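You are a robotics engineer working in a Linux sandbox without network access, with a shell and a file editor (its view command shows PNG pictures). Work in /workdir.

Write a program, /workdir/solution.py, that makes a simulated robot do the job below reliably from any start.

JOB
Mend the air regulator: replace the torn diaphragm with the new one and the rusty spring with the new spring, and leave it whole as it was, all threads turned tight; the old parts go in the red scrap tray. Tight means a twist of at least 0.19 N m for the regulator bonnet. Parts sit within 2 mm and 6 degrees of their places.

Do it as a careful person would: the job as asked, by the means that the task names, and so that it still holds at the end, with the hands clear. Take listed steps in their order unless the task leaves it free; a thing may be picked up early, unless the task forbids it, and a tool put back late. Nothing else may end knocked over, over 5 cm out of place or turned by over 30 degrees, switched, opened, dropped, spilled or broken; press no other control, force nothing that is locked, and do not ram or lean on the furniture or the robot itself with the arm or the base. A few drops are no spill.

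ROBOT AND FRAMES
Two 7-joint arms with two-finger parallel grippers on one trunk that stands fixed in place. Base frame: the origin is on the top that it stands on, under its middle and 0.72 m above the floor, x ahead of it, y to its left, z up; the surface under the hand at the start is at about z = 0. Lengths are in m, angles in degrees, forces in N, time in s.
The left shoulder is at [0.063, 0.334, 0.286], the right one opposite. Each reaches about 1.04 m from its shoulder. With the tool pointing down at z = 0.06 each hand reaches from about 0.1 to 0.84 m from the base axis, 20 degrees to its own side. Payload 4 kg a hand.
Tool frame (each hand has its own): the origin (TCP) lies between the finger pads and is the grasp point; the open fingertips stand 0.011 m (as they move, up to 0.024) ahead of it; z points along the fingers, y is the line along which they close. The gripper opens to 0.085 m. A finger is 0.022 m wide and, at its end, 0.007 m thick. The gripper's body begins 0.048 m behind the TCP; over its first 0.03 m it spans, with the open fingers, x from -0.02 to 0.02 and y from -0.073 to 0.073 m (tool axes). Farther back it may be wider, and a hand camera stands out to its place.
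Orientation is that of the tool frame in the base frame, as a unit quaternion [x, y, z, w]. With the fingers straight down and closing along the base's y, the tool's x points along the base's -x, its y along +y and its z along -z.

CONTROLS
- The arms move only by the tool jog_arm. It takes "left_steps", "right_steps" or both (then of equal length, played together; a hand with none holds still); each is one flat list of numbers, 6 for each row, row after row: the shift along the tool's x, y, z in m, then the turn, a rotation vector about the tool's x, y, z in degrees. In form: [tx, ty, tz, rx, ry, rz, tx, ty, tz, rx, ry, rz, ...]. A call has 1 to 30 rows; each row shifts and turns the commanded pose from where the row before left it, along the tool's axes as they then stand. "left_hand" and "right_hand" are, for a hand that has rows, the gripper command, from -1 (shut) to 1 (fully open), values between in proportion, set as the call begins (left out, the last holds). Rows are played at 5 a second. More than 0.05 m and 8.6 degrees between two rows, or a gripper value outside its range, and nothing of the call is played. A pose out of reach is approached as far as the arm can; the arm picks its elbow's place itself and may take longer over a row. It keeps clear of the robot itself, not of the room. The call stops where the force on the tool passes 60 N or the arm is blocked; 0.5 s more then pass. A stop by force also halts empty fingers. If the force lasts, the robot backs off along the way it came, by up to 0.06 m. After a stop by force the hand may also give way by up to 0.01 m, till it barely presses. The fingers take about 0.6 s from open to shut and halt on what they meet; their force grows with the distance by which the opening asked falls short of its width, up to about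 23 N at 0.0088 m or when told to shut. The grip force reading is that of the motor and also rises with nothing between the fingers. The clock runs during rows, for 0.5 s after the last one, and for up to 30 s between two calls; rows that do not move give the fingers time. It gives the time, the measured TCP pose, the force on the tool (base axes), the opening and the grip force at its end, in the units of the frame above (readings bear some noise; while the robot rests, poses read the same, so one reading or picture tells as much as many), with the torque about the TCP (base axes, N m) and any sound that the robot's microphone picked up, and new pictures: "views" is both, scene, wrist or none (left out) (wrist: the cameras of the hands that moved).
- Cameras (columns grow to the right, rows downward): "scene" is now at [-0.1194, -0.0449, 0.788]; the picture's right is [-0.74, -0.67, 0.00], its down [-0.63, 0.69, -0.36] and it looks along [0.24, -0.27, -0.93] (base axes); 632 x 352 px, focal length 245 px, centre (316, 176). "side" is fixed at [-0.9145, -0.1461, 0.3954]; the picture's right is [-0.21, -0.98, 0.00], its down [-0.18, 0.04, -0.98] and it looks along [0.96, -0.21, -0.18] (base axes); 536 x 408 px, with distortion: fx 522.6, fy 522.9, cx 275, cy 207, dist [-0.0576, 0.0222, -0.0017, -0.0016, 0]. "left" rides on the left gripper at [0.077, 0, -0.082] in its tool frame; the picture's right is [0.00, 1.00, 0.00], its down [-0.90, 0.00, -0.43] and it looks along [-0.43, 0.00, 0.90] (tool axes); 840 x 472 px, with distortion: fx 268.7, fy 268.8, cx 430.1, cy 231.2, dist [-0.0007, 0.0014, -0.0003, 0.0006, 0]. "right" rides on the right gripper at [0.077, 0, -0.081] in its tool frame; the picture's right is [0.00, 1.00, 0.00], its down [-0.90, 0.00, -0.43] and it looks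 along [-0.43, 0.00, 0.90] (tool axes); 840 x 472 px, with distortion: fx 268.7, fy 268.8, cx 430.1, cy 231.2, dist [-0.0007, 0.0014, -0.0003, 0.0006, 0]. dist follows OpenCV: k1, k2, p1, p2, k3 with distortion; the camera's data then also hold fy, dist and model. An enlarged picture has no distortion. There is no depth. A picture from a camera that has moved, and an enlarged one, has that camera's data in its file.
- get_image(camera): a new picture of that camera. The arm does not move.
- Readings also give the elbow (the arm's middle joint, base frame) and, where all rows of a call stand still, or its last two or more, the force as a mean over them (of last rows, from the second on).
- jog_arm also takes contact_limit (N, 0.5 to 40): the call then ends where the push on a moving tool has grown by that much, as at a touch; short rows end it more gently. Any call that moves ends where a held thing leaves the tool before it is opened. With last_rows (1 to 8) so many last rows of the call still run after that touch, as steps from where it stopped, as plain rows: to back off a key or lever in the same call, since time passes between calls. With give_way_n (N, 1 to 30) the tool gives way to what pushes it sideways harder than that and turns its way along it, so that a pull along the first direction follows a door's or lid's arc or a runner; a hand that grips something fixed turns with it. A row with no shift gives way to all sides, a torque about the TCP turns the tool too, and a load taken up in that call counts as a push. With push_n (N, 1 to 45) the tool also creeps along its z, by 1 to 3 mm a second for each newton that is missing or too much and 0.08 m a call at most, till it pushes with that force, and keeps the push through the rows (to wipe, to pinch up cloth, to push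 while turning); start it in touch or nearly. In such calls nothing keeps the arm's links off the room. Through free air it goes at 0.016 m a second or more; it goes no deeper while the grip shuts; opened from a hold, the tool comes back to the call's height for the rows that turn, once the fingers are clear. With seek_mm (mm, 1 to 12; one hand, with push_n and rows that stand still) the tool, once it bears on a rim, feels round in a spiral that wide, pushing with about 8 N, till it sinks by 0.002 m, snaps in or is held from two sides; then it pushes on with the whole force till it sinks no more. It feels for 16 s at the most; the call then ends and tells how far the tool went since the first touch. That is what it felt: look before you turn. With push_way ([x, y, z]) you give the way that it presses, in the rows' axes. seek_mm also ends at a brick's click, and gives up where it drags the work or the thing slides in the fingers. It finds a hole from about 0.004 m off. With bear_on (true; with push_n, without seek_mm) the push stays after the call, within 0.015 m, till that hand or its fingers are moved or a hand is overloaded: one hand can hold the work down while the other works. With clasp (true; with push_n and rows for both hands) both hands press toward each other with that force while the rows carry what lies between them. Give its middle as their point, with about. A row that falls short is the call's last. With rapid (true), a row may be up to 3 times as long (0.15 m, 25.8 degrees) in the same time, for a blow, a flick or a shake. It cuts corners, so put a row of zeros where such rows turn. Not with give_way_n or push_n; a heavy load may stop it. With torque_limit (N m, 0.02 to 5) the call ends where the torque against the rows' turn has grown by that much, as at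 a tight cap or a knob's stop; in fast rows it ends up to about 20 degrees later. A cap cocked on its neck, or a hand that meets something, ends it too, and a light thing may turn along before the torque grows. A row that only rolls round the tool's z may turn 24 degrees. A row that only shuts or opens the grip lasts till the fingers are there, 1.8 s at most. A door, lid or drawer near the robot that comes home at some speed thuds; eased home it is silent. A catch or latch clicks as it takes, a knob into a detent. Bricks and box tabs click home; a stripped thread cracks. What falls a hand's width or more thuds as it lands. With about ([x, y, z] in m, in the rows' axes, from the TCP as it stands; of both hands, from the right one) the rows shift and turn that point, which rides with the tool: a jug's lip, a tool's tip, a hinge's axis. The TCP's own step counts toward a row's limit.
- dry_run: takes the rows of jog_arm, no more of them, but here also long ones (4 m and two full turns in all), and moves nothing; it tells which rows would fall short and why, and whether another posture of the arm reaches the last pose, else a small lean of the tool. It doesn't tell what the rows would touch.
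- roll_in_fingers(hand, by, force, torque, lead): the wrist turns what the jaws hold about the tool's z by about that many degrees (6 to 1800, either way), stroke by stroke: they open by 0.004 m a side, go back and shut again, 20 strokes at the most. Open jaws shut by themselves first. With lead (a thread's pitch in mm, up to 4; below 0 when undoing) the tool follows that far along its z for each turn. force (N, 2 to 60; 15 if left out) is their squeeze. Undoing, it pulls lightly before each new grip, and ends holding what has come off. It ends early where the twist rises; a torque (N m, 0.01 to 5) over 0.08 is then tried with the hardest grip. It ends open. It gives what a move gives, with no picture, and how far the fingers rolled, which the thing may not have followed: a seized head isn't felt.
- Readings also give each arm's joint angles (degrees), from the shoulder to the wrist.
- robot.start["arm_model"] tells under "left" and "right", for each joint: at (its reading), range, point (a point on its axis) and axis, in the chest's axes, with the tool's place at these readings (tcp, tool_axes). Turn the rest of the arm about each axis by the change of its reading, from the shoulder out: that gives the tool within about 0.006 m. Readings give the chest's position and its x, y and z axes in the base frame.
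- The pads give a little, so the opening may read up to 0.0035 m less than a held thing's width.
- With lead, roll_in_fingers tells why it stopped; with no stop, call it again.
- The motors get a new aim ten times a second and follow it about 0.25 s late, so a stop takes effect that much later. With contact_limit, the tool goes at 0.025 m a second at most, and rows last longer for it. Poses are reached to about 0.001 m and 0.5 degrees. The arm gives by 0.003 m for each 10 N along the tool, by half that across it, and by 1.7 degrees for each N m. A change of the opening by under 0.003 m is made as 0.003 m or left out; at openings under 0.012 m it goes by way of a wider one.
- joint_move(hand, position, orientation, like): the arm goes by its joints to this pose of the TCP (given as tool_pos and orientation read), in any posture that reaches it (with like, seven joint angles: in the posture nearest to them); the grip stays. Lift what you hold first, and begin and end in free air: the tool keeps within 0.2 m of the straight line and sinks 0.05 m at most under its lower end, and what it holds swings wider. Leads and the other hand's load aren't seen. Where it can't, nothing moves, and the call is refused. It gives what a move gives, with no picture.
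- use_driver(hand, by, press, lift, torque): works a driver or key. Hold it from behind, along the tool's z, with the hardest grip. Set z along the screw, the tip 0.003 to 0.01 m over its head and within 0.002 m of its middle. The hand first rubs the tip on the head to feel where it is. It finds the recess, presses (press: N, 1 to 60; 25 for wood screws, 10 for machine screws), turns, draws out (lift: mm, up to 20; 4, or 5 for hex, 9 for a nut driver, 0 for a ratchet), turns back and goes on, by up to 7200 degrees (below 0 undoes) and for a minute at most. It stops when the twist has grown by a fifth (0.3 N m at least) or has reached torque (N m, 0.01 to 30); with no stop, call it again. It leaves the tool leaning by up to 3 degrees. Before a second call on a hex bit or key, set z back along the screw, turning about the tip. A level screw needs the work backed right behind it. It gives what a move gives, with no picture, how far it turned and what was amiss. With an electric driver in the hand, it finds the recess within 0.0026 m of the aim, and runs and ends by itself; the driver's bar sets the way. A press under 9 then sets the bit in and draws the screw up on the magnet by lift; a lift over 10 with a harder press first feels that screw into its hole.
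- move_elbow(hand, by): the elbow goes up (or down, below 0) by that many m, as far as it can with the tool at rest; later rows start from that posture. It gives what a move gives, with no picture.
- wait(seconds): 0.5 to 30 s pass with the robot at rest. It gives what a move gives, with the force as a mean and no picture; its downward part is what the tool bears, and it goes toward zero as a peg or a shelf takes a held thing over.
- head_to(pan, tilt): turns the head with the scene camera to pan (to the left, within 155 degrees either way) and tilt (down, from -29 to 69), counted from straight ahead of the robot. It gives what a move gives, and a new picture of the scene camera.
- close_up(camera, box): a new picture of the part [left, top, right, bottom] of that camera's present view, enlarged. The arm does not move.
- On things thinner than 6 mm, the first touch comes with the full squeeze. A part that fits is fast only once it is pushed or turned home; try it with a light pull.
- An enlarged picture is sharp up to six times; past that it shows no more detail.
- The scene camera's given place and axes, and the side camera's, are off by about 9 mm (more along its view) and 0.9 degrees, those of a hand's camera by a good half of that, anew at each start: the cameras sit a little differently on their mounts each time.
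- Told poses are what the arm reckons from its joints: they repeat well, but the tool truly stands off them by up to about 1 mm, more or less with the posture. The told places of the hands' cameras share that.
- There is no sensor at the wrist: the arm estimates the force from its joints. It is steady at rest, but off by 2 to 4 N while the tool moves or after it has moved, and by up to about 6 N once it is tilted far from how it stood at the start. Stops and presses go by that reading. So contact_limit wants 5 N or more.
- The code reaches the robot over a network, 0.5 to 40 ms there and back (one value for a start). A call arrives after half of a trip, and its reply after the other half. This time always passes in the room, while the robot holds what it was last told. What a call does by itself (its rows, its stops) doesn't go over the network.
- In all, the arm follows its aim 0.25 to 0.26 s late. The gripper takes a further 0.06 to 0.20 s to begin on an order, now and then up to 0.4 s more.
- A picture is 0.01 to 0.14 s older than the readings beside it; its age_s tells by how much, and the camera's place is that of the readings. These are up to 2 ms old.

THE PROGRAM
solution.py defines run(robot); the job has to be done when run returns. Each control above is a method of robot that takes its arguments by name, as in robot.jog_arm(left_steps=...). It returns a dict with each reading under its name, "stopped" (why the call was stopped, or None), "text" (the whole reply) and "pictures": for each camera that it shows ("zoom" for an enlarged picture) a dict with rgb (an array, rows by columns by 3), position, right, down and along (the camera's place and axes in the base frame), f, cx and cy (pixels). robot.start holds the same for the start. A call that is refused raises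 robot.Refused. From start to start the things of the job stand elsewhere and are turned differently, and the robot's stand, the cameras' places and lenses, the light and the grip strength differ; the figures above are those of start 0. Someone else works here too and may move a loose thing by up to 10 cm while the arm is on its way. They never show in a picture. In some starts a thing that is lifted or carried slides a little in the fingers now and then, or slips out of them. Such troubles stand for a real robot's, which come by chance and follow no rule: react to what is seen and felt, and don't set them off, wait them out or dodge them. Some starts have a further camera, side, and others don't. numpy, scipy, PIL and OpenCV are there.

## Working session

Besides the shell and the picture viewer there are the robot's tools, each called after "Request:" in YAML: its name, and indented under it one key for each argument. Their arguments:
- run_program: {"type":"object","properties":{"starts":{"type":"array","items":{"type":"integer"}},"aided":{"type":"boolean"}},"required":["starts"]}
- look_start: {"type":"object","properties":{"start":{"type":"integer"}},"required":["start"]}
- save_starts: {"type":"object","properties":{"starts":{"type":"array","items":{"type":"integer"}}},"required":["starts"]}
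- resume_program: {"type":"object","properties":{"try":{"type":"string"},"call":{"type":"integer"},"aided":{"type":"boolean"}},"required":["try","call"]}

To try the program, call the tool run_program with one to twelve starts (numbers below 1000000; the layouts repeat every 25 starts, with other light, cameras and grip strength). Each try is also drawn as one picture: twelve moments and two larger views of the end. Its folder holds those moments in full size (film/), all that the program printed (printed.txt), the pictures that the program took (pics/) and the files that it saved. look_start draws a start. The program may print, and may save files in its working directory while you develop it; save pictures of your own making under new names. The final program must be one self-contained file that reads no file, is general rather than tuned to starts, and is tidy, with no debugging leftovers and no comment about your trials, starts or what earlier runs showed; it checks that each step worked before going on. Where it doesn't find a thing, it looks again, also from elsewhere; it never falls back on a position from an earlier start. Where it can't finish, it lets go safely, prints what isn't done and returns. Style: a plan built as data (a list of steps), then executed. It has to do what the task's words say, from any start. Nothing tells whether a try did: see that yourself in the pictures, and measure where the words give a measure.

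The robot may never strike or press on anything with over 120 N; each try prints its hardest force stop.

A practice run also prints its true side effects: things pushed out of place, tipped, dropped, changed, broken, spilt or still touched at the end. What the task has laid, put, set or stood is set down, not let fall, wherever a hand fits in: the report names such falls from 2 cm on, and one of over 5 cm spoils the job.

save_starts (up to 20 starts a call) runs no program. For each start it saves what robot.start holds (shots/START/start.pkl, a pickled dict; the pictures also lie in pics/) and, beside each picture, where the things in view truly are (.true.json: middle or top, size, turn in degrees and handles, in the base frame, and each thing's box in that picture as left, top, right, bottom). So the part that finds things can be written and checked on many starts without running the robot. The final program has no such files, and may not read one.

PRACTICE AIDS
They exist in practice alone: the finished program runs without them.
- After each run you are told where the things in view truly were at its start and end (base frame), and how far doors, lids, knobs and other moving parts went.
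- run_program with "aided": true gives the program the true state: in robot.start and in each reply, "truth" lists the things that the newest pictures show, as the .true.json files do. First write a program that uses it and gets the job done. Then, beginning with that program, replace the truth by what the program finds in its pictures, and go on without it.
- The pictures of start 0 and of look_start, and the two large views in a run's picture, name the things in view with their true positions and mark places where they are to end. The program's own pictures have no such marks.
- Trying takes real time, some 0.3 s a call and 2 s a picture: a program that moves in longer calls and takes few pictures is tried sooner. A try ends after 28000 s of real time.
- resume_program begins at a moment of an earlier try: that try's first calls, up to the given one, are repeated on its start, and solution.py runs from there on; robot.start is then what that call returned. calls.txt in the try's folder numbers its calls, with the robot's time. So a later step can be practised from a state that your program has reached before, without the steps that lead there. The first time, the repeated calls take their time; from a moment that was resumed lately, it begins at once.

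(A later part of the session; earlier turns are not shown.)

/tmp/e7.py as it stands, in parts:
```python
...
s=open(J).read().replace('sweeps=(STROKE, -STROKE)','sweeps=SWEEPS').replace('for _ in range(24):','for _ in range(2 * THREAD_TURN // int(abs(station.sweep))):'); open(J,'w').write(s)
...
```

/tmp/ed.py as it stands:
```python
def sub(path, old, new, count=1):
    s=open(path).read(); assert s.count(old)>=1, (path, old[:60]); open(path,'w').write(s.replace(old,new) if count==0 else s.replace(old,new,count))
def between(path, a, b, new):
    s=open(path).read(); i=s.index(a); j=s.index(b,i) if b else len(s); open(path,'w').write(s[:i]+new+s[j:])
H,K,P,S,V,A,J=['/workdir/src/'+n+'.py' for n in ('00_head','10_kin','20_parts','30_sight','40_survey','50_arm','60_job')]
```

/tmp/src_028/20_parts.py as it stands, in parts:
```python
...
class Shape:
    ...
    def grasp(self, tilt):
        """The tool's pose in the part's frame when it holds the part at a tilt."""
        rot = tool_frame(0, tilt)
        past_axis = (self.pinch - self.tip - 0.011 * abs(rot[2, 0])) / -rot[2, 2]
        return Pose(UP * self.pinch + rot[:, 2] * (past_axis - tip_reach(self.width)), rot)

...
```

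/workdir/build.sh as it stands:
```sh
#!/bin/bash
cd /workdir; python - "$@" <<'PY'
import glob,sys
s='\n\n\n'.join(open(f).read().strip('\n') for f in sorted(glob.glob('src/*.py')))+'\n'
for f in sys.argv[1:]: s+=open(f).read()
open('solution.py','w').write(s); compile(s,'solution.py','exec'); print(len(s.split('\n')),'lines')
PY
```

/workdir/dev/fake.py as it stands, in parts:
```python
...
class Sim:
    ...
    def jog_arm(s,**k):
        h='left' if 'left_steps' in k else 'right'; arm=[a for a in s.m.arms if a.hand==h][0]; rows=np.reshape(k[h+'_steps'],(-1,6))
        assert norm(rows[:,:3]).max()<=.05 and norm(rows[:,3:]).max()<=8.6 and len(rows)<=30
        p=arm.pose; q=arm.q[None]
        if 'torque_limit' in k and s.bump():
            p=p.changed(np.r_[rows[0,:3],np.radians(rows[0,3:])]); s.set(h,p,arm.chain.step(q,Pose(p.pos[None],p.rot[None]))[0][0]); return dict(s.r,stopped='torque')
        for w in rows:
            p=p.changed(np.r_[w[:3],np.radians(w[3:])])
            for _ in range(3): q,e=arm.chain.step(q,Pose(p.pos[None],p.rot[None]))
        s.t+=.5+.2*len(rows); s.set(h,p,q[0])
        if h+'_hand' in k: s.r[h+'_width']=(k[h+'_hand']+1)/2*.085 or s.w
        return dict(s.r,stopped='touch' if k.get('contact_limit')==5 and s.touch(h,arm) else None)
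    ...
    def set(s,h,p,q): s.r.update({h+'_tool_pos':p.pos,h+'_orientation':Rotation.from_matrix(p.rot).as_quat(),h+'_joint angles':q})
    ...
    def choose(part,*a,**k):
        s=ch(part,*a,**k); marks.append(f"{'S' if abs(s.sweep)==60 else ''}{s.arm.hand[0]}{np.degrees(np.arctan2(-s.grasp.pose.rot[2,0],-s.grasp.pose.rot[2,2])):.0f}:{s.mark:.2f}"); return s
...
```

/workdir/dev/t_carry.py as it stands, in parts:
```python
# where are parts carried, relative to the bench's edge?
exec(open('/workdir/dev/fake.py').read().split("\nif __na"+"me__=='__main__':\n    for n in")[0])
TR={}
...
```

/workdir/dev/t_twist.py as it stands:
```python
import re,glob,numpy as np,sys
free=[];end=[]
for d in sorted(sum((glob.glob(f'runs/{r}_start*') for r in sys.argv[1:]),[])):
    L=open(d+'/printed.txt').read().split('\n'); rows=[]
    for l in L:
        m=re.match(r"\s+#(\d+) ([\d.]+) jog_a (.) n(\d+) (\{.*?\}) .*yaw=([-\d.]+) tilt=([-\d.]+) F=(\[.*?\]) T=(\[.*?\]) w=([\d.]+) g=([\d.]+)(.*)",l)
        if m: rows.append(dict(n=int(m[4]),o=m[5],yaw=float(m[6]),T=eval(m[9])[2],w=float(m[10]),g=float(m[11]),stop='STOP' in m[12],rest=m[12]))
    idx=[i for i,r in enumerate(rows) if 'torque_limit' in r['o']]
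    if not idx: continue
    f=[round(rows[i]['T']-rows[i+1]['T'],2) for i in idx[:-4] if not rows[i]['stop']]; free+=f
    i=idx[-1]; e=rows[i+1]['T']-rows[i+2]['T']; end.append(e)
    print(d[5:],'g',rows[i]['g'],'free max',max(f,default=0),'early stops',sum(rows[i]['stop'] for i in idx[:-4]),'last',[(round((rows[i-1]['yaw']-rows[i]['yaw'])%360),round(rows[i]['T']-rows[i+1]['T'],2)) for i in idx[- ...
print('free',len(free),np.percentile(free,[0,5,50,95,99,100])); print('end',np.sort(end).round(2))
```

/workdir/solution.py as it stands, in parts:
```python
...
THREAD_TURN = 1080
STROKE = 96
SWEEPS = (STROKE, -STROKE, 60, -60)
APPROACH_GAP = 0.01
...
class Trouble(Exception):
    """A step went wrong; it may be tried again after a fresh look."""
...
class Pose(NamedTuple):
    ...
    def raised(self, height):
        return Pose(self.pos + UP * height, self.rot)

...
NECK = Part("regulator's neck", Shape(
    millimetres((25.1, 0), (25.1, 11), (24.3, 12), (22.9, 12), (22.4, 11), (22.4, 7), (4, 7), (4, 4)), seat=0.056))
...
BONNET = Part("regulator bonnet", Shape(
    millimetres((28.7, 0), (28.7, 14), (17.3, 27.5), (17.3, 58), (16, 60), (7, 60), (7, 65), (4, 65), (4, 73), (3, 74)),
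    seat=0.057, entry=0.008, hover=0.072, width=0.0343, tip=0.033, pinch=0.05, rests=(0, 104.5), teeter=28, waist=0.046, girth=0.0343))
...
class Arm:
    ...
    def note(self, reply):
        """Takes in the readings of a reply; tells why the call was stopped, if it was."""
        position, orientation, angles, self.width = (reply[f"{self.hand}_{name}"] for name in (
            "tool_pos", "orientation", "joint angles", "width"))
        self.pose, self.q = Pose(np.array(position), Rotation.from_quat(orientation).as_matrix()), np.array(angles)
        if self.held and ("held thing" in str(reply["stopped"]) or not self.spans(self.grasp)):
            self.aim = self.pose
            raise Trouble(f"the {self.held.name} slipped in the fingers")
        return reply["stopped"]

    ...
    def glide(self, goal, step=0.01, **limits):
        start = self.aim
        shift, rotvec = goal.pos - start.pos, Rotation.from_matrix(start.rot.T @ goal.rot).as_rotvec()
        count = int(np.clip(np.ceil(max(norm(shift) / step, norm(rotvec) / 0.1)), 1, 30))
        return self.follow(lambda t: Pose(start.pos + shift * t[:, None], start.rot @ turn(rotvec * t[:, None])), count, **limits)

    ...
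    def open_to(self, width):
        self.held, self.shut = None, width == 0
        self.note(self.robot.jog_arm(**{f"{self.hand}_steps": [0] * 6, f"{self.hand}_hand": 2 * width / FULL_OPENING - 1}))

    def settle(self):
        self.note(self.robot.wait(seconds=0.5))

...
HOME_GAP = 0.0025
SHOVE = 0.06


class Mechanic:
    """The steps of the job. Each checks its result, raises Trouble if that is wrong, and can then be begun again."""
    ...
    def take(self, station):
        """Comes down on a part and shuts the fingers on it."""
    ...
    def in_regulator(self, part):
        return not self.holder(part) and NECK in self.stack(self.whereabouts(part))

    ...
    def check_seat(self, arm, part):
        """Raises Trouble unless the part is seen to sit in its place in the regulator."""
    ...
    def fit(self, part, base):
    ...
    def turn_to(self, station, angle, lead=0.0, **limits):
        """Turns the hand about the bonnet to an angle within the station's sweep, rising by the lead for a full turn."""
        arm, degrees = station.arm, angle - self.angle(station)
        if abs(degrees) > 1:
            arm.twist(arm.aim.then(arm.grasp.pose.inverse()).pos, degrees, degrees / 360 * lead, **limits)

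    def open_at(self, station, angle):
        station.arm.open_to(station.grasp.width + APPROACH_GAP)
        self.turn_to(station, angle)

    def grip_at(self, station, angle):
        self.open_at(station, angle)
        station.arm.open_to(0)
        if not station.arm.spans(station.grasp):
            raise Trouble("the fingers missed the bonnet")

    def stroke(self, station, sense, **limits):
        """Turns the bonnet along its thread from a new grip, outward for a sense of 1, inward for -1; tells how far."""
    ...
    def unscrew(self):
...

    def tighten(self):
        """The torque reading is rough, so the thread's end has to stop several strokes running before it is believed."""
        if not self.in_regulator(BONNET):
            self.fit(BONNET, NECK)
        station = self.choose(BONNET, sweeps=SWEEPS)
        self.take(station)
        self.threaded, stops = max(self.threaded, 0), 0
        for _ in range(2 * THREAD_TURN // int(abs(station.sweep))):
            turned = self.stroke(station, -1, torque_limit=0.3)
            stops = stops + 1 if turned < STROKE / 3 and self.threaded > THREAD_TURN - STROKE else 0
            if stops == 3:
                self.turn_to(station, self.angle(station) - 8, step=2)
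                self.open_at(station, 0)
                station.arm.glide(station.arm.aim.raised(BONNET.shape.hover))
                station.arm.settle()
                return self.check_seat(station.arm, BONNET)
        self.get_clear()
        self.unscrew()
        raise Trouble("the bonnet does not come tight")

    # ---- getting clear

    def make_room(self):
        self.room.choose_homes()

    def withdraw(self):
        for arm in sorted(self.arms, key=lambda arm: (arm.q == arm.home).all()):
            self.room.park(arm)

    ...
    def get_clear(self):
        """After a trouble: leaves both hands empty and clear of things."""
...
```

```bash
cd /workdir; cat runs/065_start2041/printed.txt | cut -c1-260 | head -40; echo; tail -30 runs/052_start2041/calls.txt | cut -c1-220; python dev/t_twist.py 040 041 042 043 044 045 046 047 048 049 2>&1 | tail -70
```

```text
start      aim -168.9 hand -168.86 tilt -0.1 bonnet -156.0 [0.057, 0.131] w 0.0339 g 29.3 F [5.8, -1.2, 1.0] T [0.3, 0.32, 0.13] q [ 82.2  37.3   0.7  91.7  -0.4  50.9 -70.3]
open       aim -168.9 hand -169.45 tilt -0.1 bonnet -156.0 [0.057, 0.131] w 0.0444 g 0.1 F [3.6, -1.6, 1.5] T [0.38, 0.45, 0.03] q [ 82.4  37.3   0.8  91.7  -0.5  50.8 -70.9]
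back       aim -138.9 hand -139.14 tilt -0.0 bonnet -156.0 [0.057, 0.131] w 0.0444 g 0.0 F [2.8, 0.0, -0.6] T [-0.03, 0.32, -0.13] q [ 77.3  37.7  -7.4  91.5   5.9  51.1 -45.9]
grip       aim -138.9 hand -139.14 tilt -0.1 bonnet -156.0 [0.057, 0.131] w 0.0339 g 28.7 F [2.6, 0.0, -0.4] T [-0.01, 0.29, -0.13] q [ 77.3  37.7  -7.4  91.5   5.9  51.1 -45.9]
tighten    aim -141.9 hand -141.57 tilt -0.1 bonnet -158.0 [0.057, 0.131] w 0.0339 g 29.5 F [3.1, -0.3, -0.7] T [0.08, 0.27, 0.3] q [ 77.7  37.6  -6.8  91.5   5.4  51.1 -48. ]
tighten    aim -144.9 hand -144.47 tilt -0.1 bonnet -161.0 [0.057, 0.131] w 0.0339 g 28.4 F [3.0, -0.9, -1.6] T [0.12, 0.29, 0.22] q [ 78.1  37.6  -6.   91.5   4.7  51.  -50.3]
tighten    aim -147.9 hand -147.37 tilt -0.1 bonnet -161.0 [0.057, 0.131] w 0.0339 g 27.8 F [1.7, -1.7, 0.2] T [0.1, 0.31, 0.3] q [ 78.7  37.5  -5.2  91.6   4.2  51.  -52.8]
tighten    aim -150.9 hand -150.09 tilt -0.1 bonnet -161.0 [0.057, 0.131] w 0.0345 g 28.8 F [3.6, -1.4, -0.4] T [0.21, 0.25, 0.42] q [ 79.1  37.5  -4.5  91.6   3.6  50.9 -55. ]
tighten    aim -153.9 hand -153.40 tilt -0.2 bonnet -161.0 [0.057, 0.131] w 0.0348 g 28.5 F [4.0, -1.9, -1.0] T [0.44, 0.41, 0.39] q [ 79.8  37.4  -3.5  91.6   2.9  50.9 -57.9]
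tighten    aim -156.9 hand -156.35 tilt -0.1 bonnet -161.0 [0.057, 0.131] w 0.0348 g 28.6 F [3.5, -2.3, -0.8] T [0.39, 0.45, 0.23] q [ 80.3  37.4  -2.8  91.7   2.3  50.9 -60.3]
tighten    aim -159.9 hand -159.27 tilt -0.1 bonnet -161.0 [0.057, 0.131] w 0.0348 g 28.5 F [4.1, -2.5, -1.0] T [0.42, 0.5, 0.31] q [ 80.7  37.4  -2.   91.7   1.7  50.9 -62.7]
tighten    aim -162.9 hand -162.51 tilt -0.1 bonnet -161.0 [0.057, 0.131] w 0.0348 g 29.2 F [3.9, -2.9, -0.9] T [0.56, 0.57, 0.08] q [ 81.3  37.3  -1.1  91.7   1.   51.  -65.3]
tighten    aim -165.9 hand -165.52 tilt -0.0 bonnet -161.0 [0.057, 0.131] w 0.0348 g 28.9 F [3.9, -2.2, 0.0] T [0.46, 0.47, 0.05] q [ 81.6  37.3  -0.4  91.7   0.3  50.9 -67.7]
open       aim -165.9 hand -165.99 tilt -0.0 bonnet -161.0 [0.057, 0.131] w 0.0441 g 0.0 F [3.6, -2.0, -0.2] T [0.41, 0.44, -0.16] q [ 81.7  37.3  -0.3  91.7   0.2  50.9 -68.1]
grip       aim -165.9 hand -165.99 tilt -0.0 bonnet -161.0 [0.057, 0.131] w 0.0348 g 28.7 F [3.6, -1.9, 0.0] T [0.42, 0.46, -0.16] q [ 81.7  37.3  -0.3  91.7   0.2  50.9 -68.1]
loosen     aim -162.9 hand -163.79 tilt -0.0 bonnet -159.0 [0.057, 0.131] w 0.0348 g 28.6 F [2.9, -1.4, -0.2] T [0.38, 0.43, -0.52] q [ 81.3  37.3  -0.9  91.7   0.7  50.9 -66.3]
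loosen     aim -159.9 hand -161.00 tilt -0.0 bonnet -156.0 [0.057, 0.131] w 0.0348 g 28.6 F [3.1, -1.5, -1.0] T [0.37, 0.47, -0.46] q [ 80.8  37.3  -1.7  91.7   1.2  50.9 -63.9]
loosen     aim -156.9 hand -157.63 tilt -0.0 bonnet -153.0 [0.057, 0.131] w 0.0348 g 28.9 F [3.2, -1.6, -0.3] T [0.37, 0.36, -0.38] q [ 80.2  37.4  -2.6  91.6   1.9  50.9 -61.1]
loosen     aim -153.9 hand -154.71 tilt -0.1 bonnet -150.0 [0.057, 0.131] w 0.0348 g 29.0 F [3.1, -0.8, -0.8] T [0.23, 0.32, -0.42] q [ 79.6  37.4  -3.4  91.6   2.5  50.9 -58.6]
loosen     aim -150.9 hand -151.76 tilt -0.1 bonnet -147.0 [0.057, 0.131] w 0.0348 g 28.9 F [2.4, -0.6, -0.6] T [0.17, 0.25, -0.5] q [ 79.1  37.5  -4.2  91.6   3.1  50.9 -56.3]
loosen     aim -147.9 hand -148.31 tilt -0.1 bonnet -143.0 [0.057, 0.131] w 0.0348 g 28.9 F [2.6, -0.4, 0.7] T [0.21, 0.23, -0.39] q [ 78.7  37.5  -5.1  91.7   4.   50.8 -53.5]
loosen     aim -144.9 hand -145.56 tilt -0.1 bonnet -141.0 [0.057, 0.131] w 0.0348 g 28.5 F [1.1, -0.5, 0.5] T [0.26, 0.07, -0.32] q [ 78.2  37.5  -5.8  91.6   4.5  50.9 -51.2]
loosen     aim -141.9 hand -142.44 tilt -0.1 bonnet -138.0 [0.057, 0.131] w 0.0348 g 28.4 F [1.6, -0.9, 1.1] T [0.34, 0.08, -0.31] q [ 77.6  37.6  -6.7  91.6   5.2  50.9 -48.6]
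loosen     aim -138.9 hand -139.29 tilt -0.1 bonnet -135.0 [0.057, 0.131] w 0.0348 g 28.8 F [2.6, -1.4, 1.2] T [0.41, 0.31, -0.2] q [ 77.1  37.7  -7.5  91.6   5.8  51.  -46.1]
loosen     aim -135.9 hand -136.46 tilt -0.1 bonnet -132.0 [0.057, 0.131] w 0.0348 g 28.8 F [3.8, -0.2, 1.4] T [0.19, 0.51, -0.23] q [ 76.6  37.7  -8.3  91.5   6.5  51.  -43.7]
loosen     aim -132.9 hand -133.44 tilt -0.1 bonnet -129.0 [0.057, 0.131] w 0.0348 g 28.4 F [4.0, -0.2, 0.9] T [0.21, 0.57, -0.21] q [ 76.1  37.8  -9.1  91.5   7.1  51.1 -41.2]
loosen     aim -129.9 hand -129.95 tilt -0.1 bonnet -125.0 [0.057, 0.131] w 0.0348 g 28.6 F [4.7, 0.3, 1.1] T [0.16, 0.7, -0.31] q [ 75.5  37.9 -10.   91.5   7.8  51.1 -38.4]
open       aim -129.9 hand -129.95 tilt -0.1 bonnet -125.0 [0.057, 0.131] w 0.0441 g 0.1 F [4.7, 0.2, 1.0] T [0.16, 0.7, -0.25] q [ 75.5  37.9 -10.   91.5   7.8  51.1 -38.4]
                                                                                                                                                                                                                                                                    

319 547.9 s jog_arm
320 549.0 s jog_arm
321 551.9 s jog_arm
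322 552.9 s jog_arm
323 556.0 s jog_arm
324 557.6 s jog_arm
325 560.5 s jog_arm
326 561.6 s jog_arm
327 564.8 s jog_arm
328 566.2 s jog_arm
329 569.1 s jog_arm
330 570.2 s jog_arm
331 573.3 s jog_arm
332 574.8 s jog_arm
333 576.1 s jog_arm
334 577.0 s jog_arm
335 578.1 s jog_arm
336 579.5 s jog_arm
337 580.4 s jog_arm
338 581.3 s jog_arm
339 582.0 s jog_arm
340 583.1 s jog_arm
341 584.0 s jog_arm
342 585.3 s jog_arm
343 586.2 s jog_arm
344 587.1 s jog_arm
345 589.2 s jog_arm
346 590.2 s wait
347 590.2 s close_up
348 594.8 s joint_move
040_start51 g 24.0 free max 0.16 early stops 1 last [(79, -0.1), (5, -0.19), (4, -0.02)] push 0.32 w 0.0339->0.0349
040_start54 g 39.3 free max 0.09 early stops 0 last [(96, 0.05), (14, -0.23), (3, -0.24)] push 0.88 w 0.0338->0.0338
040_start56 g 30.6 free max 0.05 early stops 0 last [(96, 0.01), (23, -0.39), (2, -0.12)] push 0.69 w 0.034->0.0348
040_start57 g 25.3 free max 0.03 early stops 3 last [(96, 0.16), (28, -0.12), (0, -0.07)] push 0.35 w 0.034->0.0347
040_start58 g 26.7 free max 0.13 early stops 0 last [(96, 0.13), (16, -0.21), (5, -0.22)] push 0.20 w 0.0347->0.0339
040_start59 g 26.1 free max 0.19 early stops 0 last [(33, -0.05), (0, -0.02), (0, -0.06)] push 0.46 w 0.0343->0.0347
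040_start61 g 24.6 free max 0.1 early stops 0 last [(96, 0.13), (24, -0.3), (28, -0.01)] push 0.30 w 0.0343->0.0348
040_start62 g 27.0 free max 0.03 early stops 0 last [(96, 0.1), (24, -0.26), (5, -0.29)] push 0.79 w 0.0343->0.0347
040_start63 g 35.6 free max 0.11 early stops 2 last [(91, -0.21), (3, -0.27), (3, -0.21)] push 0.63 w 0.0344->0.0347
040_start66 g 37.8 free max 0.08 early stops 0 last [(96, 0.13), (24, -0.36), (6, -0.18)] push 0.71 w 0.0343->0.0343
040_start92 g 31.6 free max 0.07 early stops 2 last [(96, 0.02), (27, -0.27), (9, -0.26)] push 0.36 w 0.0344->0.0348
041_start52 g 42.7 free max 0.05 early stops 0 last [(96, 0.04), (23, -0.14), (2, -0.27)] push 0.98 w 0.034->0.0343
046_start2003 g 34.4 free max 0.05 early stops 2 last [(96, 0.05), (23, -0.16), (3, -0.29)] push 0.51 w 0.0347->0.0347
046_start53 g 36.8 free max 0.08 early stops 1 last [(52, -0.26), (3, -0.27), (4, -0.28)] push 0.31 w 0.035->0.035
047_start2003 g 34.2 free max 0.05 early stops 2 last [(86, -0.22), (2, -0.21), (2, -0.13)] push 0.66 w 0.0339->0.0344
047_start51 g 21.8 free max 0.18 early stops 0 last [(96, 0.14), (7, -0.21), (11, -0.27)] push 0.26 w 0.0349->0.0336
048_start17 g 30.8 free max 0.13 early stops 0 last [(96, 0.06), (15, -0.26), (4, -0.31)] push 0.31 w 0.0346->0.0349
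048_start2003 g 34.8 free max 0.09 early stops 1 last [(96, 0.16), (9, -0.29), (2, -0.12)] push 0.75 w 0.0344->0.0339
048_start24 g 30.4 free max 0.08 early stops 0 last [(96, 0.0), (14, -0.23), (7, 0.14)] push 0.54 w 0.0344->0.0348
048_start4 g 26.0 free max 0.15 early stops 0 last [(96, 0.09), (15, -0.22), (2, -0.24)] push 0.18 w 0.0348->0.0348
048_start9 g 44.8 free max 0.09 early stops 0 last [(96, 0.09), (25, -0.46), (4, -0.27)] push 0.35 w 0.0349->0.0346
049_start13 g 26.5 free max 0.21 early stops 0 last [(96, -0.01), (20, -0.04), (1, -0.27)] push 0.29 w 0.0348->0.0348
049_start24 g 30.9 free max 0.24 early stops 2 last [(95, 0.6), (0, 0.0), (0, -0.11)] push 0.36 w 0.0344->0.0348
049_start4 g 25.4 free max 0.17 early stops 0 last [(96, 0.11), (14, -0.17), (10, -0.31)] push 0.55 w 0.0348->0.0345
049_start7 g 33.9 free max 0.04 early stops 0 last [(96, 0.17), (17, -0.39), (7, -0.08)] push 0.49 w 0.034->0.0344
free 247 [-0.18   -0.067   0.01    0.127   0.2008  0.24  ]
end [0.18 0.2  0.26 0.29 0.3  0.31 0.31 0.32 0.35 0.35 0.36 0.36 0.46 0.49
 0.51 0.54 0.55 0.63 0.66 0.69 0.71 0.75 0.79 0.88 0.98]
```

```bash
cd /workdir; python - <<'EOF'
exec(open('/tmp/ed.py').read())
sub(A,'''        position, orientation, angles, self.width = (reply[f"{self.hand}_{name}"] for name in (
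            "tool_pos", "orientation", "joint angles", "width"))''','''        position, orientation, angles, self.width, self.torque = (reply[f"{self.hand}_{name}"] for name in (
            "tool_pos", "orientation", "joint angles", "width", "wrist_torque"))''')
between(J,'    def tighten(self):','    # ---- getting clear','''    def run_down(self, station):
        """The torque reading is rough, so the thread's end has to stop several strokes running before it is believed."""
        self.threaded, stops = max(self.threaded, 0), 0
        for _ in range(2 * THREAD_TURN // int(abs(station.sweep))):
            turned = self.stroke(station, -1, torque_limit=0.3)
            stops = stops + 1 if turned < STROKE / 3 and self.threaded > THREAD_TURN - STROKE else 0
            if stops == 3:
                return
        self.get_clear()
        self.unscrew()
        raise Trouble("the bonnet does not run down its thread")

    def wring(self, station, degrees):
        """Turns on slowly from a new grip, letting the fingers slide; tells by how much the twist drops as they open."""
        arm, start = station.arm, max(0, station.sweep)
        self.grip_at(station, start)
        self.turn_to(station, start - degrees, step=3)
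        held = arm.torque[2]
        arm.open_to(station.grasp.width + APPROACH_GAP)
        return held - arm.torque[2]

    def tighten(self):
        """The twist that the fingers pass on depends on how they come to lie on the flats, so several angles are tried."""
        if not self.in_regulator(BONNET):
            self.fit(BONNET, NECK)
        station = self.choose(BONNET, sweeps=SWEEPS)
        self.take(station)
        self.run_down(station)
        for degrees in WRINGS:
            twist = self.wring(station, degrees)
            if twist > TIGHT:
                self.open_at(station, 0)
                station.arm.glide(station.arm.aim.raised(BONNET.shape.hover))
                station.arm.settle()
                self.check_seat(station.arm, BONNET)
                print(f"The bonnet has taken a twist of {twist:.2f} N m.")
                return
        self.open_at(station, 0)
        raise Trouble("the bonnet is not felt to be tight")

''')
sub(J,'SHOVE = 0.06\n','SHOVE = 0.06\nTIGHT = 0.26                    # N m: what is asked for, and a margin for the rough reading\nWRINGS = (40, 28, 16, 32, 20, 36, 24, 12)\n')
sub('dev/fake.py',"        s.t+=.5+.2*len(rows); s.set(h,p,q[0])\n","        s.t+=.5+.2*len(rows); s.set(h,p,q[0]); s.r[h+'_wrist_torque']=[0,0,0.3*(h+'_hand' not in k)]\n")
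EOF
./build.sh; (python dev/fake.py 0 & python dev/fake.py 16; wait); grep -n "^SURE" -B3 -A8 solution.py; python -m pyflakes solution.py 2>&1 | head
```

```text
1760 lines
The bonnet has taken a twist of 0.30 N m.
0 l40:0.62 l20:0.95 l30:0.97 r30:0.48 l-30:0.92 l10:0.96 l20:0.84 l20:0.98 r40:0.44 noroute 0 sim 482s swings 38 cpu 10
The bonnet has taken a twist of 0.30 N m.
16 r-0:0.95 r-0:0.96 r20:0.98 l30:0.86 r-0:0.92 r-0:0.94 r-0:0.99 r10:0.97 r-0:0.99 noroute 0 sim 451s swings 39 cpu 11
1114-
1115-# --------------------------------------------------------------------------- the job
1116-
1117:SURE = 0.22
1118-GUARD = 10
1119-HOME_GAP = 0.0025
1120-SHOVE = 0.06
1121-TIGHT = 0.26                    # N m: what is asked for, and a margin for the rough reading
1122-WRINGS = (40, 28, 16, 32, 20, 36, 24, 12)
1123-
1124-
1125-class Mechanic:
python3.13: No module named pyflakes
```

```bash
cd /workdir; cp -r src /tmp/src_066; cp solution.py /tmp/final_d.py; cp solution.py dev/final_d_backup.txt
```

```text
(no output)
```

Request:
run_program:
  starts: [2066,2049,2050,2051,2052,2053,2054,2055,2056,2057,2058,2059]

```text
start 2066: the program ran to its end; ended at 630 s after 372 calls; force stops 0; side effects: none; picture: runs/066_start2066/film.png
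truly, at the start (base frame, m): new diaphragm middle [0.249, 0.3, 0.009], turned 60.0 degrees; new spring middle [0.213, 0.23, 0.017], turned 134.0 degrees; regulator bonnet middle [0.13, 0.165, 0.094], turned 90.0 degrees; scrap top [0.202, 0.472, 0.004], turned 113.0 degrees; red scrap tray middle [0.202, 0.472, 0.015], turned 113.0 degrees
truly, at the end (base frame, m): new diaphragm middle [0.13, 0.165, 0.072], turned 60.0 degrees; new spring middle [0.131, 0.165, 0.084], turned 132.0 degrees; regulator bonnet middle [0.13, 0.165, 0.094], turned -138.0 degrees; torn diaphragm middle [0.239, 0.481, 0.013], turned -180.0 degrees; rusty spring middle [0.193, 0.441, 0.021], turned -140.0 degrees; red scrap tray middle [0.202, 0.472, 0.015], turned 113.0 degrees
Done: calibrate the hand cameras.
Done: map the bench.
Done: locate the regulator.
Done: locate the scrap tray.
Done: locate the new diaphragm.
Done: locate the new spring.
Done: choose where the idle arm waits.
Done: unscrew the bonnet.
Done: lay the bonnet aside.
Done: lay the spring button aside.
Done: scrap the rusty spring.
Done: scrap the torn diaphragm.
Done: fit the new diaphragm.
Done: fit the new spring.
Done: put the spring button back.
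Done: put the bonnet back.
The bonnet has taken a twist of 0.43 N m.
Done: screw the bonnet tight.
Done: take the hands away.

start 2049: the program ran to its end; ended at 607 s after 350 calls; force stops 0; side effects: none; picture: runs/066_start2049/film.png
truly, at the start (base frame, m): new diaphragm middle [0.184, -0.47, 0.009], turned 129.0 degrees; new spring middle [0.192, -0.113, 0.017], turned 37.0 degrees; regulator bonnet middle [0.095, -0.209, 0.094], turned -45.0 degrees; scrap top [0.374, -0.401, 0.004], turned -58.0 degrees; regulator leaflet middle [0.419, -0.046, 0.133], turned -48.0 degrees; red scrap tray middle [0.374, -0.401, 0.015], turned -58.0 degrees
truly, at the end (base frame, m): new diaphragm middle [0.096, -0.209, 0.072], turned 92.0 degrees; new spring middle [0.096, -0.208, 0.084], turned 38.0 degrees; regulator bonnet middle [0.095, -0.209, 0.094], turned 124.0 degrees; torn diaphragm middle [0.352, -0.439, 0.013], turned -5.0 degrees; rusty spring middle [0.392, -0.39, 0.021], turned 25.0 degrees; scrap top [0.374, -0.402, 0.004], turned -58.0 degrees; regulator leaflet middle [0.419, -0.046, 0.133], turned -48.0 degrees
Done: calibrate the hand cameras.
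Done: map the bench.
Done: locate the regulator.
Done: locate the scrap tray.
Done: locate the new diaphragm.
Done: locate the new spring.
Done: choose where the idle arm waits.
Done: unscrew the bonnet.
Done: lay the bonnet aside.
Done: lay the spring button aside.
Done: scrap the rusty spring.
Done: scrap the torn diaphragm.
Done: fit the new diaphragm.
Done: fit the new spring.
Done: put the spring button back.
Done: put the bonnet back.
The bonnet has taken a twist of 0.58 N m.
Done: screw the bonnet tight.
Done: take the hands away.

start 2050: the program ran to its end; ended at 687 s after 375 calls; force stops 0; side effects: none; picture: runs/066_start2050/film.png
truly, at the start (base frame, m): new diaphragm middle [0.167, -0.399, 0.009], turned -72.0 degrees; new spring middle [0.194, -0.158, 0.017], turned 166.0 degrees; regulator bonnet middle [0.095, -0.209, 0.094], turned -45.0 degrees; scrap top [0.287, -0.499, 0.004], turned -28.0 degrees; regulator leaflet middle [0.347, -0.06, 0.133], turned -30.0 degrees; red scrap tray middle [0.287, -0.499, 0.015], turned -28.0 degrees
truly, at the end (base frame, m): new diaphragm middle [0.095, -0.208, 0.072], turned -12.0 degrees; new spring middle [0.095, -0.208, 0.084], turned 114.0 degrees; spring button middle [0.095, -0.209, 0.103], turned -95.0 degrees; regulator bonnet middle [0.095, -0.209, 0.094], turned 142.0 degrees; torn diaphragm middle [0.279, -0.518, 0.013], turned -65.0 degrees; rusty spring middle [0.308, -0.464, 0.021], turned 25.0 degrees; scrap top [0.287, -0.499, 0.004], turned -28.0 degrees; regulator leaflet middle [0.347, -0.06, 0.133], turned -30.0 degrees
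Done: calibrate the hand cameras.
Done: map the bench.
Done: locate the regulator.
Done: locate the scrap tray.
Done: locate the new diaphragm.
Done: locate the new spring.
Done: choose where the idle arm waits.
Done: unscrew the bonnet.
Done: lay the bonnet aside.
Done: lay the spring button aside.
Done: scrap the rusty spring.
Done: scrap the torn diaphragm.
Done: fit the new diaphragm.
Done: fit the new spring.
Trouble while trying to put the spring button back: the spring button is not where it was.
Done: put the spring button back.
Done: put the bonnet back.
The bonnet has taken a twist of 0.48 N m.
Done: screw the bonnet tight.
Done: take the hands away.

start 2051: the program ran to its end; ended at 639 s after 355 calls; force stops 0; side effects: none; picture: runs/066_start2051/film.png
truly, at the start (base frame, m): new diaphragm middle [0.172, 0.01, 0.009], turned 39.0 degrees; new spring middle [0.239, -0.121, 0.017], turned 103.0 degrees; regulator bonnet middle [0.08, -0.085, 0.094], turned 90.0 degrees; scrap top [0.08, 0.174, 0.004], turned 116.0 degrees
truly, at the end (base frame, m): new diaphragm middle [0.08, -0.085, 0.072], turned 140.0 degrees; new spring middle [0.079, -0.085, 0.084], turned 105.0 degrees; spring button middle [0.079, -0.085, 0.103], turned 80.0 degrees; regulator bonnet middle [0.08, -0.085, 0.094], turned 81.0 degrees; torn diaphragm middle [0.117, 0.19, 0.013], turned -130.0 degrees; rusty spring middle [0.071, 0.147, 0.021], turned 150.0 degrees; scrap top [0.08, 0.174, 0.004], turned 116.0 degrees
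Done: calibrate the hand cameras.
Done: map the bench.
Done: locate the regulator.
Done: locate the scrap tray.
Done: locate the new diaphragm.
Done: locate the new spring.
Done: choose where the idle arm waits.
Done: unscrew the bonnet.
Done: lay the bonnet aside.
Done: lay the spring button aside.
Done: scrap the rusty spring.
Done: scrap the torn diaphragm.
Trouble while trying to fit the new diaphragm: the new diaphragm is not where it was.
Done: fit the new diaphragm.
Done: fit the new spring.
Done: put the spring button back.
Done: put the bonnet back.
The bonnet has taken a twist of 0.27 N m.
Done: screw the bonnet tight.
Done: take the hands away.

start 2052: the program ran to its end; ended at 613 s after 353 calls; force stops 0; side effects: none; picture: runs/066_start2052/film.png
truly, at the start (base frame, m): new diaphragm middle [0.223, -0.311, 0.009], turned 133.0 degrees; new spring middle [0.129, -0.13, 0.017], turned 3.0 degrees; regulator bonnet middle [0.095, -0.209, 0.094], turned -45.0 degrees; scrap top [0.343, -0.444, 0.004], turned -54.0 degrees; regulator leaflet middle [0.425, -0.129, 0.133], turned -26.0 degrees; red scrap tray middle [0.343, -0.444, 0.015], turned -54.0 degrees
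truly, at the end (base frame, m): new diaphragm middle [0.095, -0.209, 0.072], turned 103.0 degrees; new spring middle [0.095, -0.209, 0.084], turned -86.0 degrees; regulator bonnet middle [0.095, -0.209, 0.094], turned 145.0 degrees; torn diaphragm middle [0.328, -0.454, 0.013], turned 5.0 degrees; rusty spring middle [0.365, -0.404, 0.021], turned 11.0 degrees; scrap top [0.343, -0.444, 0.004], turned -54.0 degrees; regulator leaflet middle [0.425, -0.129, 0.133], turned -26.0 degrees
Done: calibrate the hand cameras.
Done: map the bench.
Done: locate the regulator.
Done: locate the scrap tray.
Done: locate the new diaphragm.
Done: locate the new spring.
Done: choose where the idle arm waits.
Done: unscrew the bonnet.
Done: lay the bonnet aside.
Done: lay the spring button aside.
Done: scrap the rusty spring.
Done: scrap the torn diaphragm.
Done: fit the new diaphragm.
Done: fit the new spring.
Done: put the spring button back.
Done: put the bonnet back.
The bonnet has taken a twist of 0.74 N m.
Done: screw the bonnet tight.
Done: take the hands away.

start 2053: the program ran to its end; ended at 593 s after 352 calls; force stops 0; side effects: none; picture: runs/066_start2053/film.png
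truly, at the start (base frame, m): new diaphragm middle [0.094, 0.07, 0.009], turned 48.0 degrees; new spring middle [0.207, 0.083, 0.017], turned -87.0 degrees; regulator bonnet middle [0.12, 0.185, 0.094], turned -90.0 degrees; scrap top [0.177, -0.088, 0.004], turned -93.0 degrees; regulator leaflet middle [0.482, 0.164, 0.133], turned -85.0 degrees; red scrap tray middle [0.177, -0.088, 0.015], turned -93.0 degrees
truly, at the end (base frame, m): new diaphragm middle [0.12, 0.185, 0.072], turned 14.0 degrees; new spring middle [0.12, 0.186, 0.084], turned -87.0 degrees; regulator bonnet middle [0.12, 0.185, 0.094], turned 64.0 degrees; torn diaphragm middle [0.156, -0.087, 0.013], turned -60.0 degrees; rusty spring middle [0.217, -0.09, 0.021], turned -70.0 degrees; scrap top [0.177, -0.088, 0.004], turned -93.0 degrees
Done: calibrate the hand cameras.
Done: map the bench.
Done: locate the regulator.
Done: locate the scrap tray.
Done: locate the new diaphragm.
Done: locate the new spring.
Done: choose where the idle arm waits.
Done: unscrew the bonnet.
Done: lay the bonnet aside.
Done: lay the spring button aside.
Done: scrap the rusty spring.
Done: scrap the torn diaphragm.
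Done: fit the new diaphragm.
Done: fit the new spring.
Done: put the spring button back.
Done: put the bonnet back.
The bonnet has taken a twist of 0.33 N m.
Done: screw the bonnet tight.
Done: take the hands away.

start 2054: the program ran to its end; ended at 651 s after 364 calls; force stops 0; side effects: none; picture: runs/066_start2054/film.png
truly, at the start (base frame, m): new diaphragm middle [0.186, 0.06, 0.009], turned -6.0 degrees; new spring middle [0.253, 0.007, 0.017], turned -16.0 degrees; regulator bonnet middle [0.08, -0.085, 0.094], turned 90.0 degrees; scrap top [0.034, 0.148, 0.004], turned 74.0 degrees
truly, at the end (base frame, m): new diaphragm middle [0.08, -0.085, 0.072], turned 4.0 degrees; new spring middle [0.081, -0.085, 0.084], turned -16.0 degrees; regulator bonnet middle [0.08, -0.085, 0.094], turned -69.0 degrees; torn diaphragm middle [-0.006, 0.16, 0.013], turned -50.0 degrees; rusty spring middle [0.046, 0.123, 0.021], turned 50.0 degrees; scrap top [0.034, 0.148, 0.004], turned 74.0 degrees
Done: calibrate the hand cameras.
Done: map the bench.
Done: locate the regulator.
Done: locate the scrap tray.
Done: locate the new diaphragm.
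Done: locate the new spring.
Done: choose where the idle arm waits.
Done: unscrew the bonnet.
Done: lay the bonnet aside.
Done: lay the spring button aside.
Done: scrap the rusty spring.
Done: scrap the torn diaphragm.
Done: fit the new diaphragm.
Done: fit the new spring.
Done: put the spring button back.
Done: put the bonnet back.
The bonnet has taken a twist of 0.41 N m.
Done: screw the bonnet tight.
Done: take the hands away.

start 2055: the program ran to its end; ended at 637 s after 363 calls; force stops 0; side effects: none; picture: runs/066_start2055/film.png
truly, at the start (base frame, m): new diaphragm middle [0.162, -0.384, 0.009], turned 127.0 degrees; new spring middle [0.203, -0.304, 0.017], turned 139.0 degrees; regulator bonnet middle [0.095, -0.209, 0.094], turned -45.0 degrees; scrap top [0.333, -0.42, 0.004], turned -50.0 degrees; regulator leaflet middle [0.381, -0.103, 0.133], turned -53.0 degrees; red scrap tray middle [0.333, -0.42, 0.015], turned -50.0 degrees
truly, at the end (base frame, m): new diaphragm middle [0.095, -0.208, 0.072], turned 121.0 degrees; new spring middle [0.095, -0.209, 0.084], turned 133.0 degrees; regulator bonnet middle [0.095, -0.209, 0.094], turned 134.0 degrees; torn diaphragm middle [0.315, -0.463, 0.013], turned 5.0 degrees; rusty spring middle [0.349, -0.409, 0.021], turned 25.0 degrees; scrap top [0.333, -0.42, 0.004], turned -50.0 degrees; regulator leaflet middle [0.381, -0.103, 0.133], turned -53.0 degrees
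Done: calibrate the hand cameras.
Done: map the bench.
Done: locate the regulator.
Done: locate the scrap tray.
Done: locate the new diaphragm.
Done: locate the new spring.
Done: choose where the idle arm waits.
Done: unscrew the bonnet.
Done: lay the bonnet aside.
Done: lay the spring button aside.
Done: scrap the rusty spring.
Done: scrap the torn diaphragm.
Done: fit the new diaphragm.
Done: fit the new spring.
Done: put the spring button back.
Done: put the bonnet back.
The bonnet has taken a twist of 0.60 N m.
Done: screw the bonnet tight.
Done: take the hands away.

start 2056: the program ran to its end; ended at 590 s after 348 calls; force stops 0; side effects: none; picture: runs/066_start2056/film.png
truly, at the start (base frame, m): new diaphragm middle [0.164, -0.334, 0.009], turned 120.0 degrees; new spring middle [0.133, -0.155, 0.017], turned 180.0 degrees; regulator bonnet middle [0.095, -0.209, 0.094], turned -45.0 degrees; scrap top [0.302, -0.457, 0.004], turned -67.0 degrees; regulator leaflet middle [0.341, -0.124, 0.133], turned -52.0 degrees; red scrap tray middle [0.302, -0.457, 0.015], turned -67.0 degrees
truly, at the end (base frame, m): new diaphragm middle [0.095, -0.209, 0.072], turned 119.0 degrees; new spring middle [0.095, -0.209, 0.084], turned 154.0 degrees; regulator bonnet middle [0.095, -0.209, 0.094], turned 142.0 degrees; torn diaphragm middle [0.293, -0.48, 0.013], turned -5.0 degrees; rusty spring middle [0.315, -0.428, 0.021], turned 25.0 degrees; scrap top [0.302, -0.457, 0.004], turned -67.0 degrees; regulator leaflet middle [0.341, -0.124, 0.133], turned -52.0 degrees
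Done: calibrate the hand cameras.
Done: map the bench.
Done: locate the regulator.
Done: locate the scrap tray.
Done: locate the new diaphragm.
Done: locate the new spring.
Done: choose where the idle arm waits.
Done: unscrew the bonnet.
Done: lay the bonnet aside.
Done: lay the spring button aside.
Done: scrap the rusty spring.
Done: scrap the torn diaphragm.
Done: fit the new diaphragm.
Done: fit the new spring.
Done: put the spring button back.
Done: put the bonnet back.
The bonnet has taken a twist of 0.45 N m.
Done: screw the bonnet tight.
Done: take the hands away.

start 2057: the program ran to its end; ended at 665 s after 364 calls; force stops 0; side effects: none; picture: runs/066_start2057/film.png
truly, at the start (base frame, m): new diaphragm middle [0.197, 0.279, 0.009], turned 17.0 degrees; new spring middle [0.24, 0.125, 0.017], turned -35.0 degrees; regulator bonnet middle [0.13, 0.165, 0.094], turned 90.0 degrees; scrap top [0.209, 0.469, 0.004], turned 75.0 degrees; red scrap tray middle [0.209, 0.469, 0.015], turned 75.0 degrees
truly, at the end (base frame, m): new diaphragm middle [0.13, 0.165, 0.072], turned -2.0 degrees; new spring middle [0.129, 0.166, 0.084], turned -34.0 degrees; spring button middle [0.129, 0.166, 0.103], turned -80.0 degrees; regulator bonnet middle [0.13, 0.165, 0.094], turned 10.0 degrees; torn diaphragm middle [0.165, 0.459, 0.013], turned 149.0 degrees; rusty spring middle [0.209, 0.467, 0.021], turned 40.0 degrees; scrap top [0.209, 0.469, 0.004], turned 75.0 degrees; red scrap tray middle [0.209, 0.469, 0.015], turned 75.0 degrees
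Done: calibrate the hand cameras.
Done: map the bench.
Done: locate the regulator.
Done: locate the scrap tray.
Done: locate the new diaphragm.
Done: locate the new spring.
Done: choose where the idle arm waits.
Done: unscrew the bonnet.
Done: lay the bonnet aside.
Done: lay the spring button aside.
Done: scrap the rusty spring.
Done: scrap the torn diaphragm.
Done: fit the new diaphragm.
Done: fit the new spring.
Done: put the spring button back.
Done: put the bonnet back.
The bonnet has taken a twist of 0.48 N m.
Done: screw the bonnet tight.
Done: take the hands away.

start 2058: the program ran to its end; ended at 621 s after 356 calls; force stops 0; side effects: none; picture: runs/066_start2058/film.png
truly, at the start (base frame, m): new diaphragm middle [0.209, -0.089, 0.009], turned -56.0 degrees; new spring middle [0.166, 0.041, 0.017], turned -59.0 degrees; regulator bonnet middle [0.08, -0.085, 0.094], turned 90.0 degrees; scrap top [0.123, 0.174, 0.004], turned 83.0 degrees; red scrap tray middle [0.123, 0.174, 0.015], turned 83.0 degrees
truly, at the end (base frame, m): new diaphragm middle [0.08, -0.085, 0.072], turned 42.0 degrees; new spring middle [0.08, -0.085, 0.084], turned -49.0 degrees; regulator bonnet middle [0.08, -0.085, 0.094], turned -31.0 degrees; torn diaphragm middle [0.163, 0.168, 0.013], turned 150.0 degrees; rusty spring middle [0.103, 0.176, 0.021], turned 170.0 degrees; scrap top [0.123, 0.174, 0.004], turned 83.0 degrees
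Done: calibrate the hand cameras.
Done: map the bench.
Done: locate the regulator.
Done: locate the scrap tray.
Done: locate the new diaphragm.
Done: locate the new spring.
Done: choose where the idle arm waits.
Done: unscrew the bonnet.
Done: lay the bonnet aside.
Done: lay the spring button aside.
Done: scrap the rusty spring.
Done: scrap the torn diaphragm.
Done: fit the new diaphragm.
Done: fit the new spring.
Done: put the spring button back.
Done: put the bonnet back.
The bonnet has taken a twist of 0.36 N m.
Done: screw the bonnet tight.
Done: take the hands away.

start 2059: the program ran to its end; ended at 602 s after 352 calls; force stops 0; side effects: none; picture: runs/066_start2059/film.png
truly, at the start (base frame, m): new diaphragm middle [0.225, -0.124, 0.009], turned 138.0 degrees; new spring middle [0.047, -0.088, 0.017], turned -168.0 degrees; regulator bonnet middle [0.08, -0.185, 0.094], turned 90.0 degrees; scrap top [0.113, 0.14, 0.004], turned 104.0 degrees
truly, at the end (base frame, m): new diaphragm middle [0.08, -0.185, 0.072], turned 58.0 degrees; regulator bonnet middle [0.08, -0.185, 0.094], turned -41.0 degrees; torn diaphragm middle [0.089, 0.155, 0.013], turned 60.0 degrees; rusty spring middle [0.137, 0.126, 0.021], turned 20.0 degrees; scrap top [0.113, 0.14, 0.004], turned 104.0 degrees
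Done: calibrate the hand cameras.
Done: map the bench.
Done: locate the regulator.
Done: locate the scrap tray.
Done: locate the new diaphragm.
Done: locate the new spring.
Done: choose where the idle arm waits.
Done: unscrew the bonnet.
Done: lay the bonnet aside.
Done: lay the spring button aside.
Done: scrap the rusty spring.
Done: scrap the torn diaphragm.
Done: fit the new diaphragm.
Done: fit the new spring.
Done: put the spring button back.
Done: put the bonnet back.
The bonnet has taken a twist of 0.58 N m.
Done: screw the bonnet tight.
Done: take the hands away.
```

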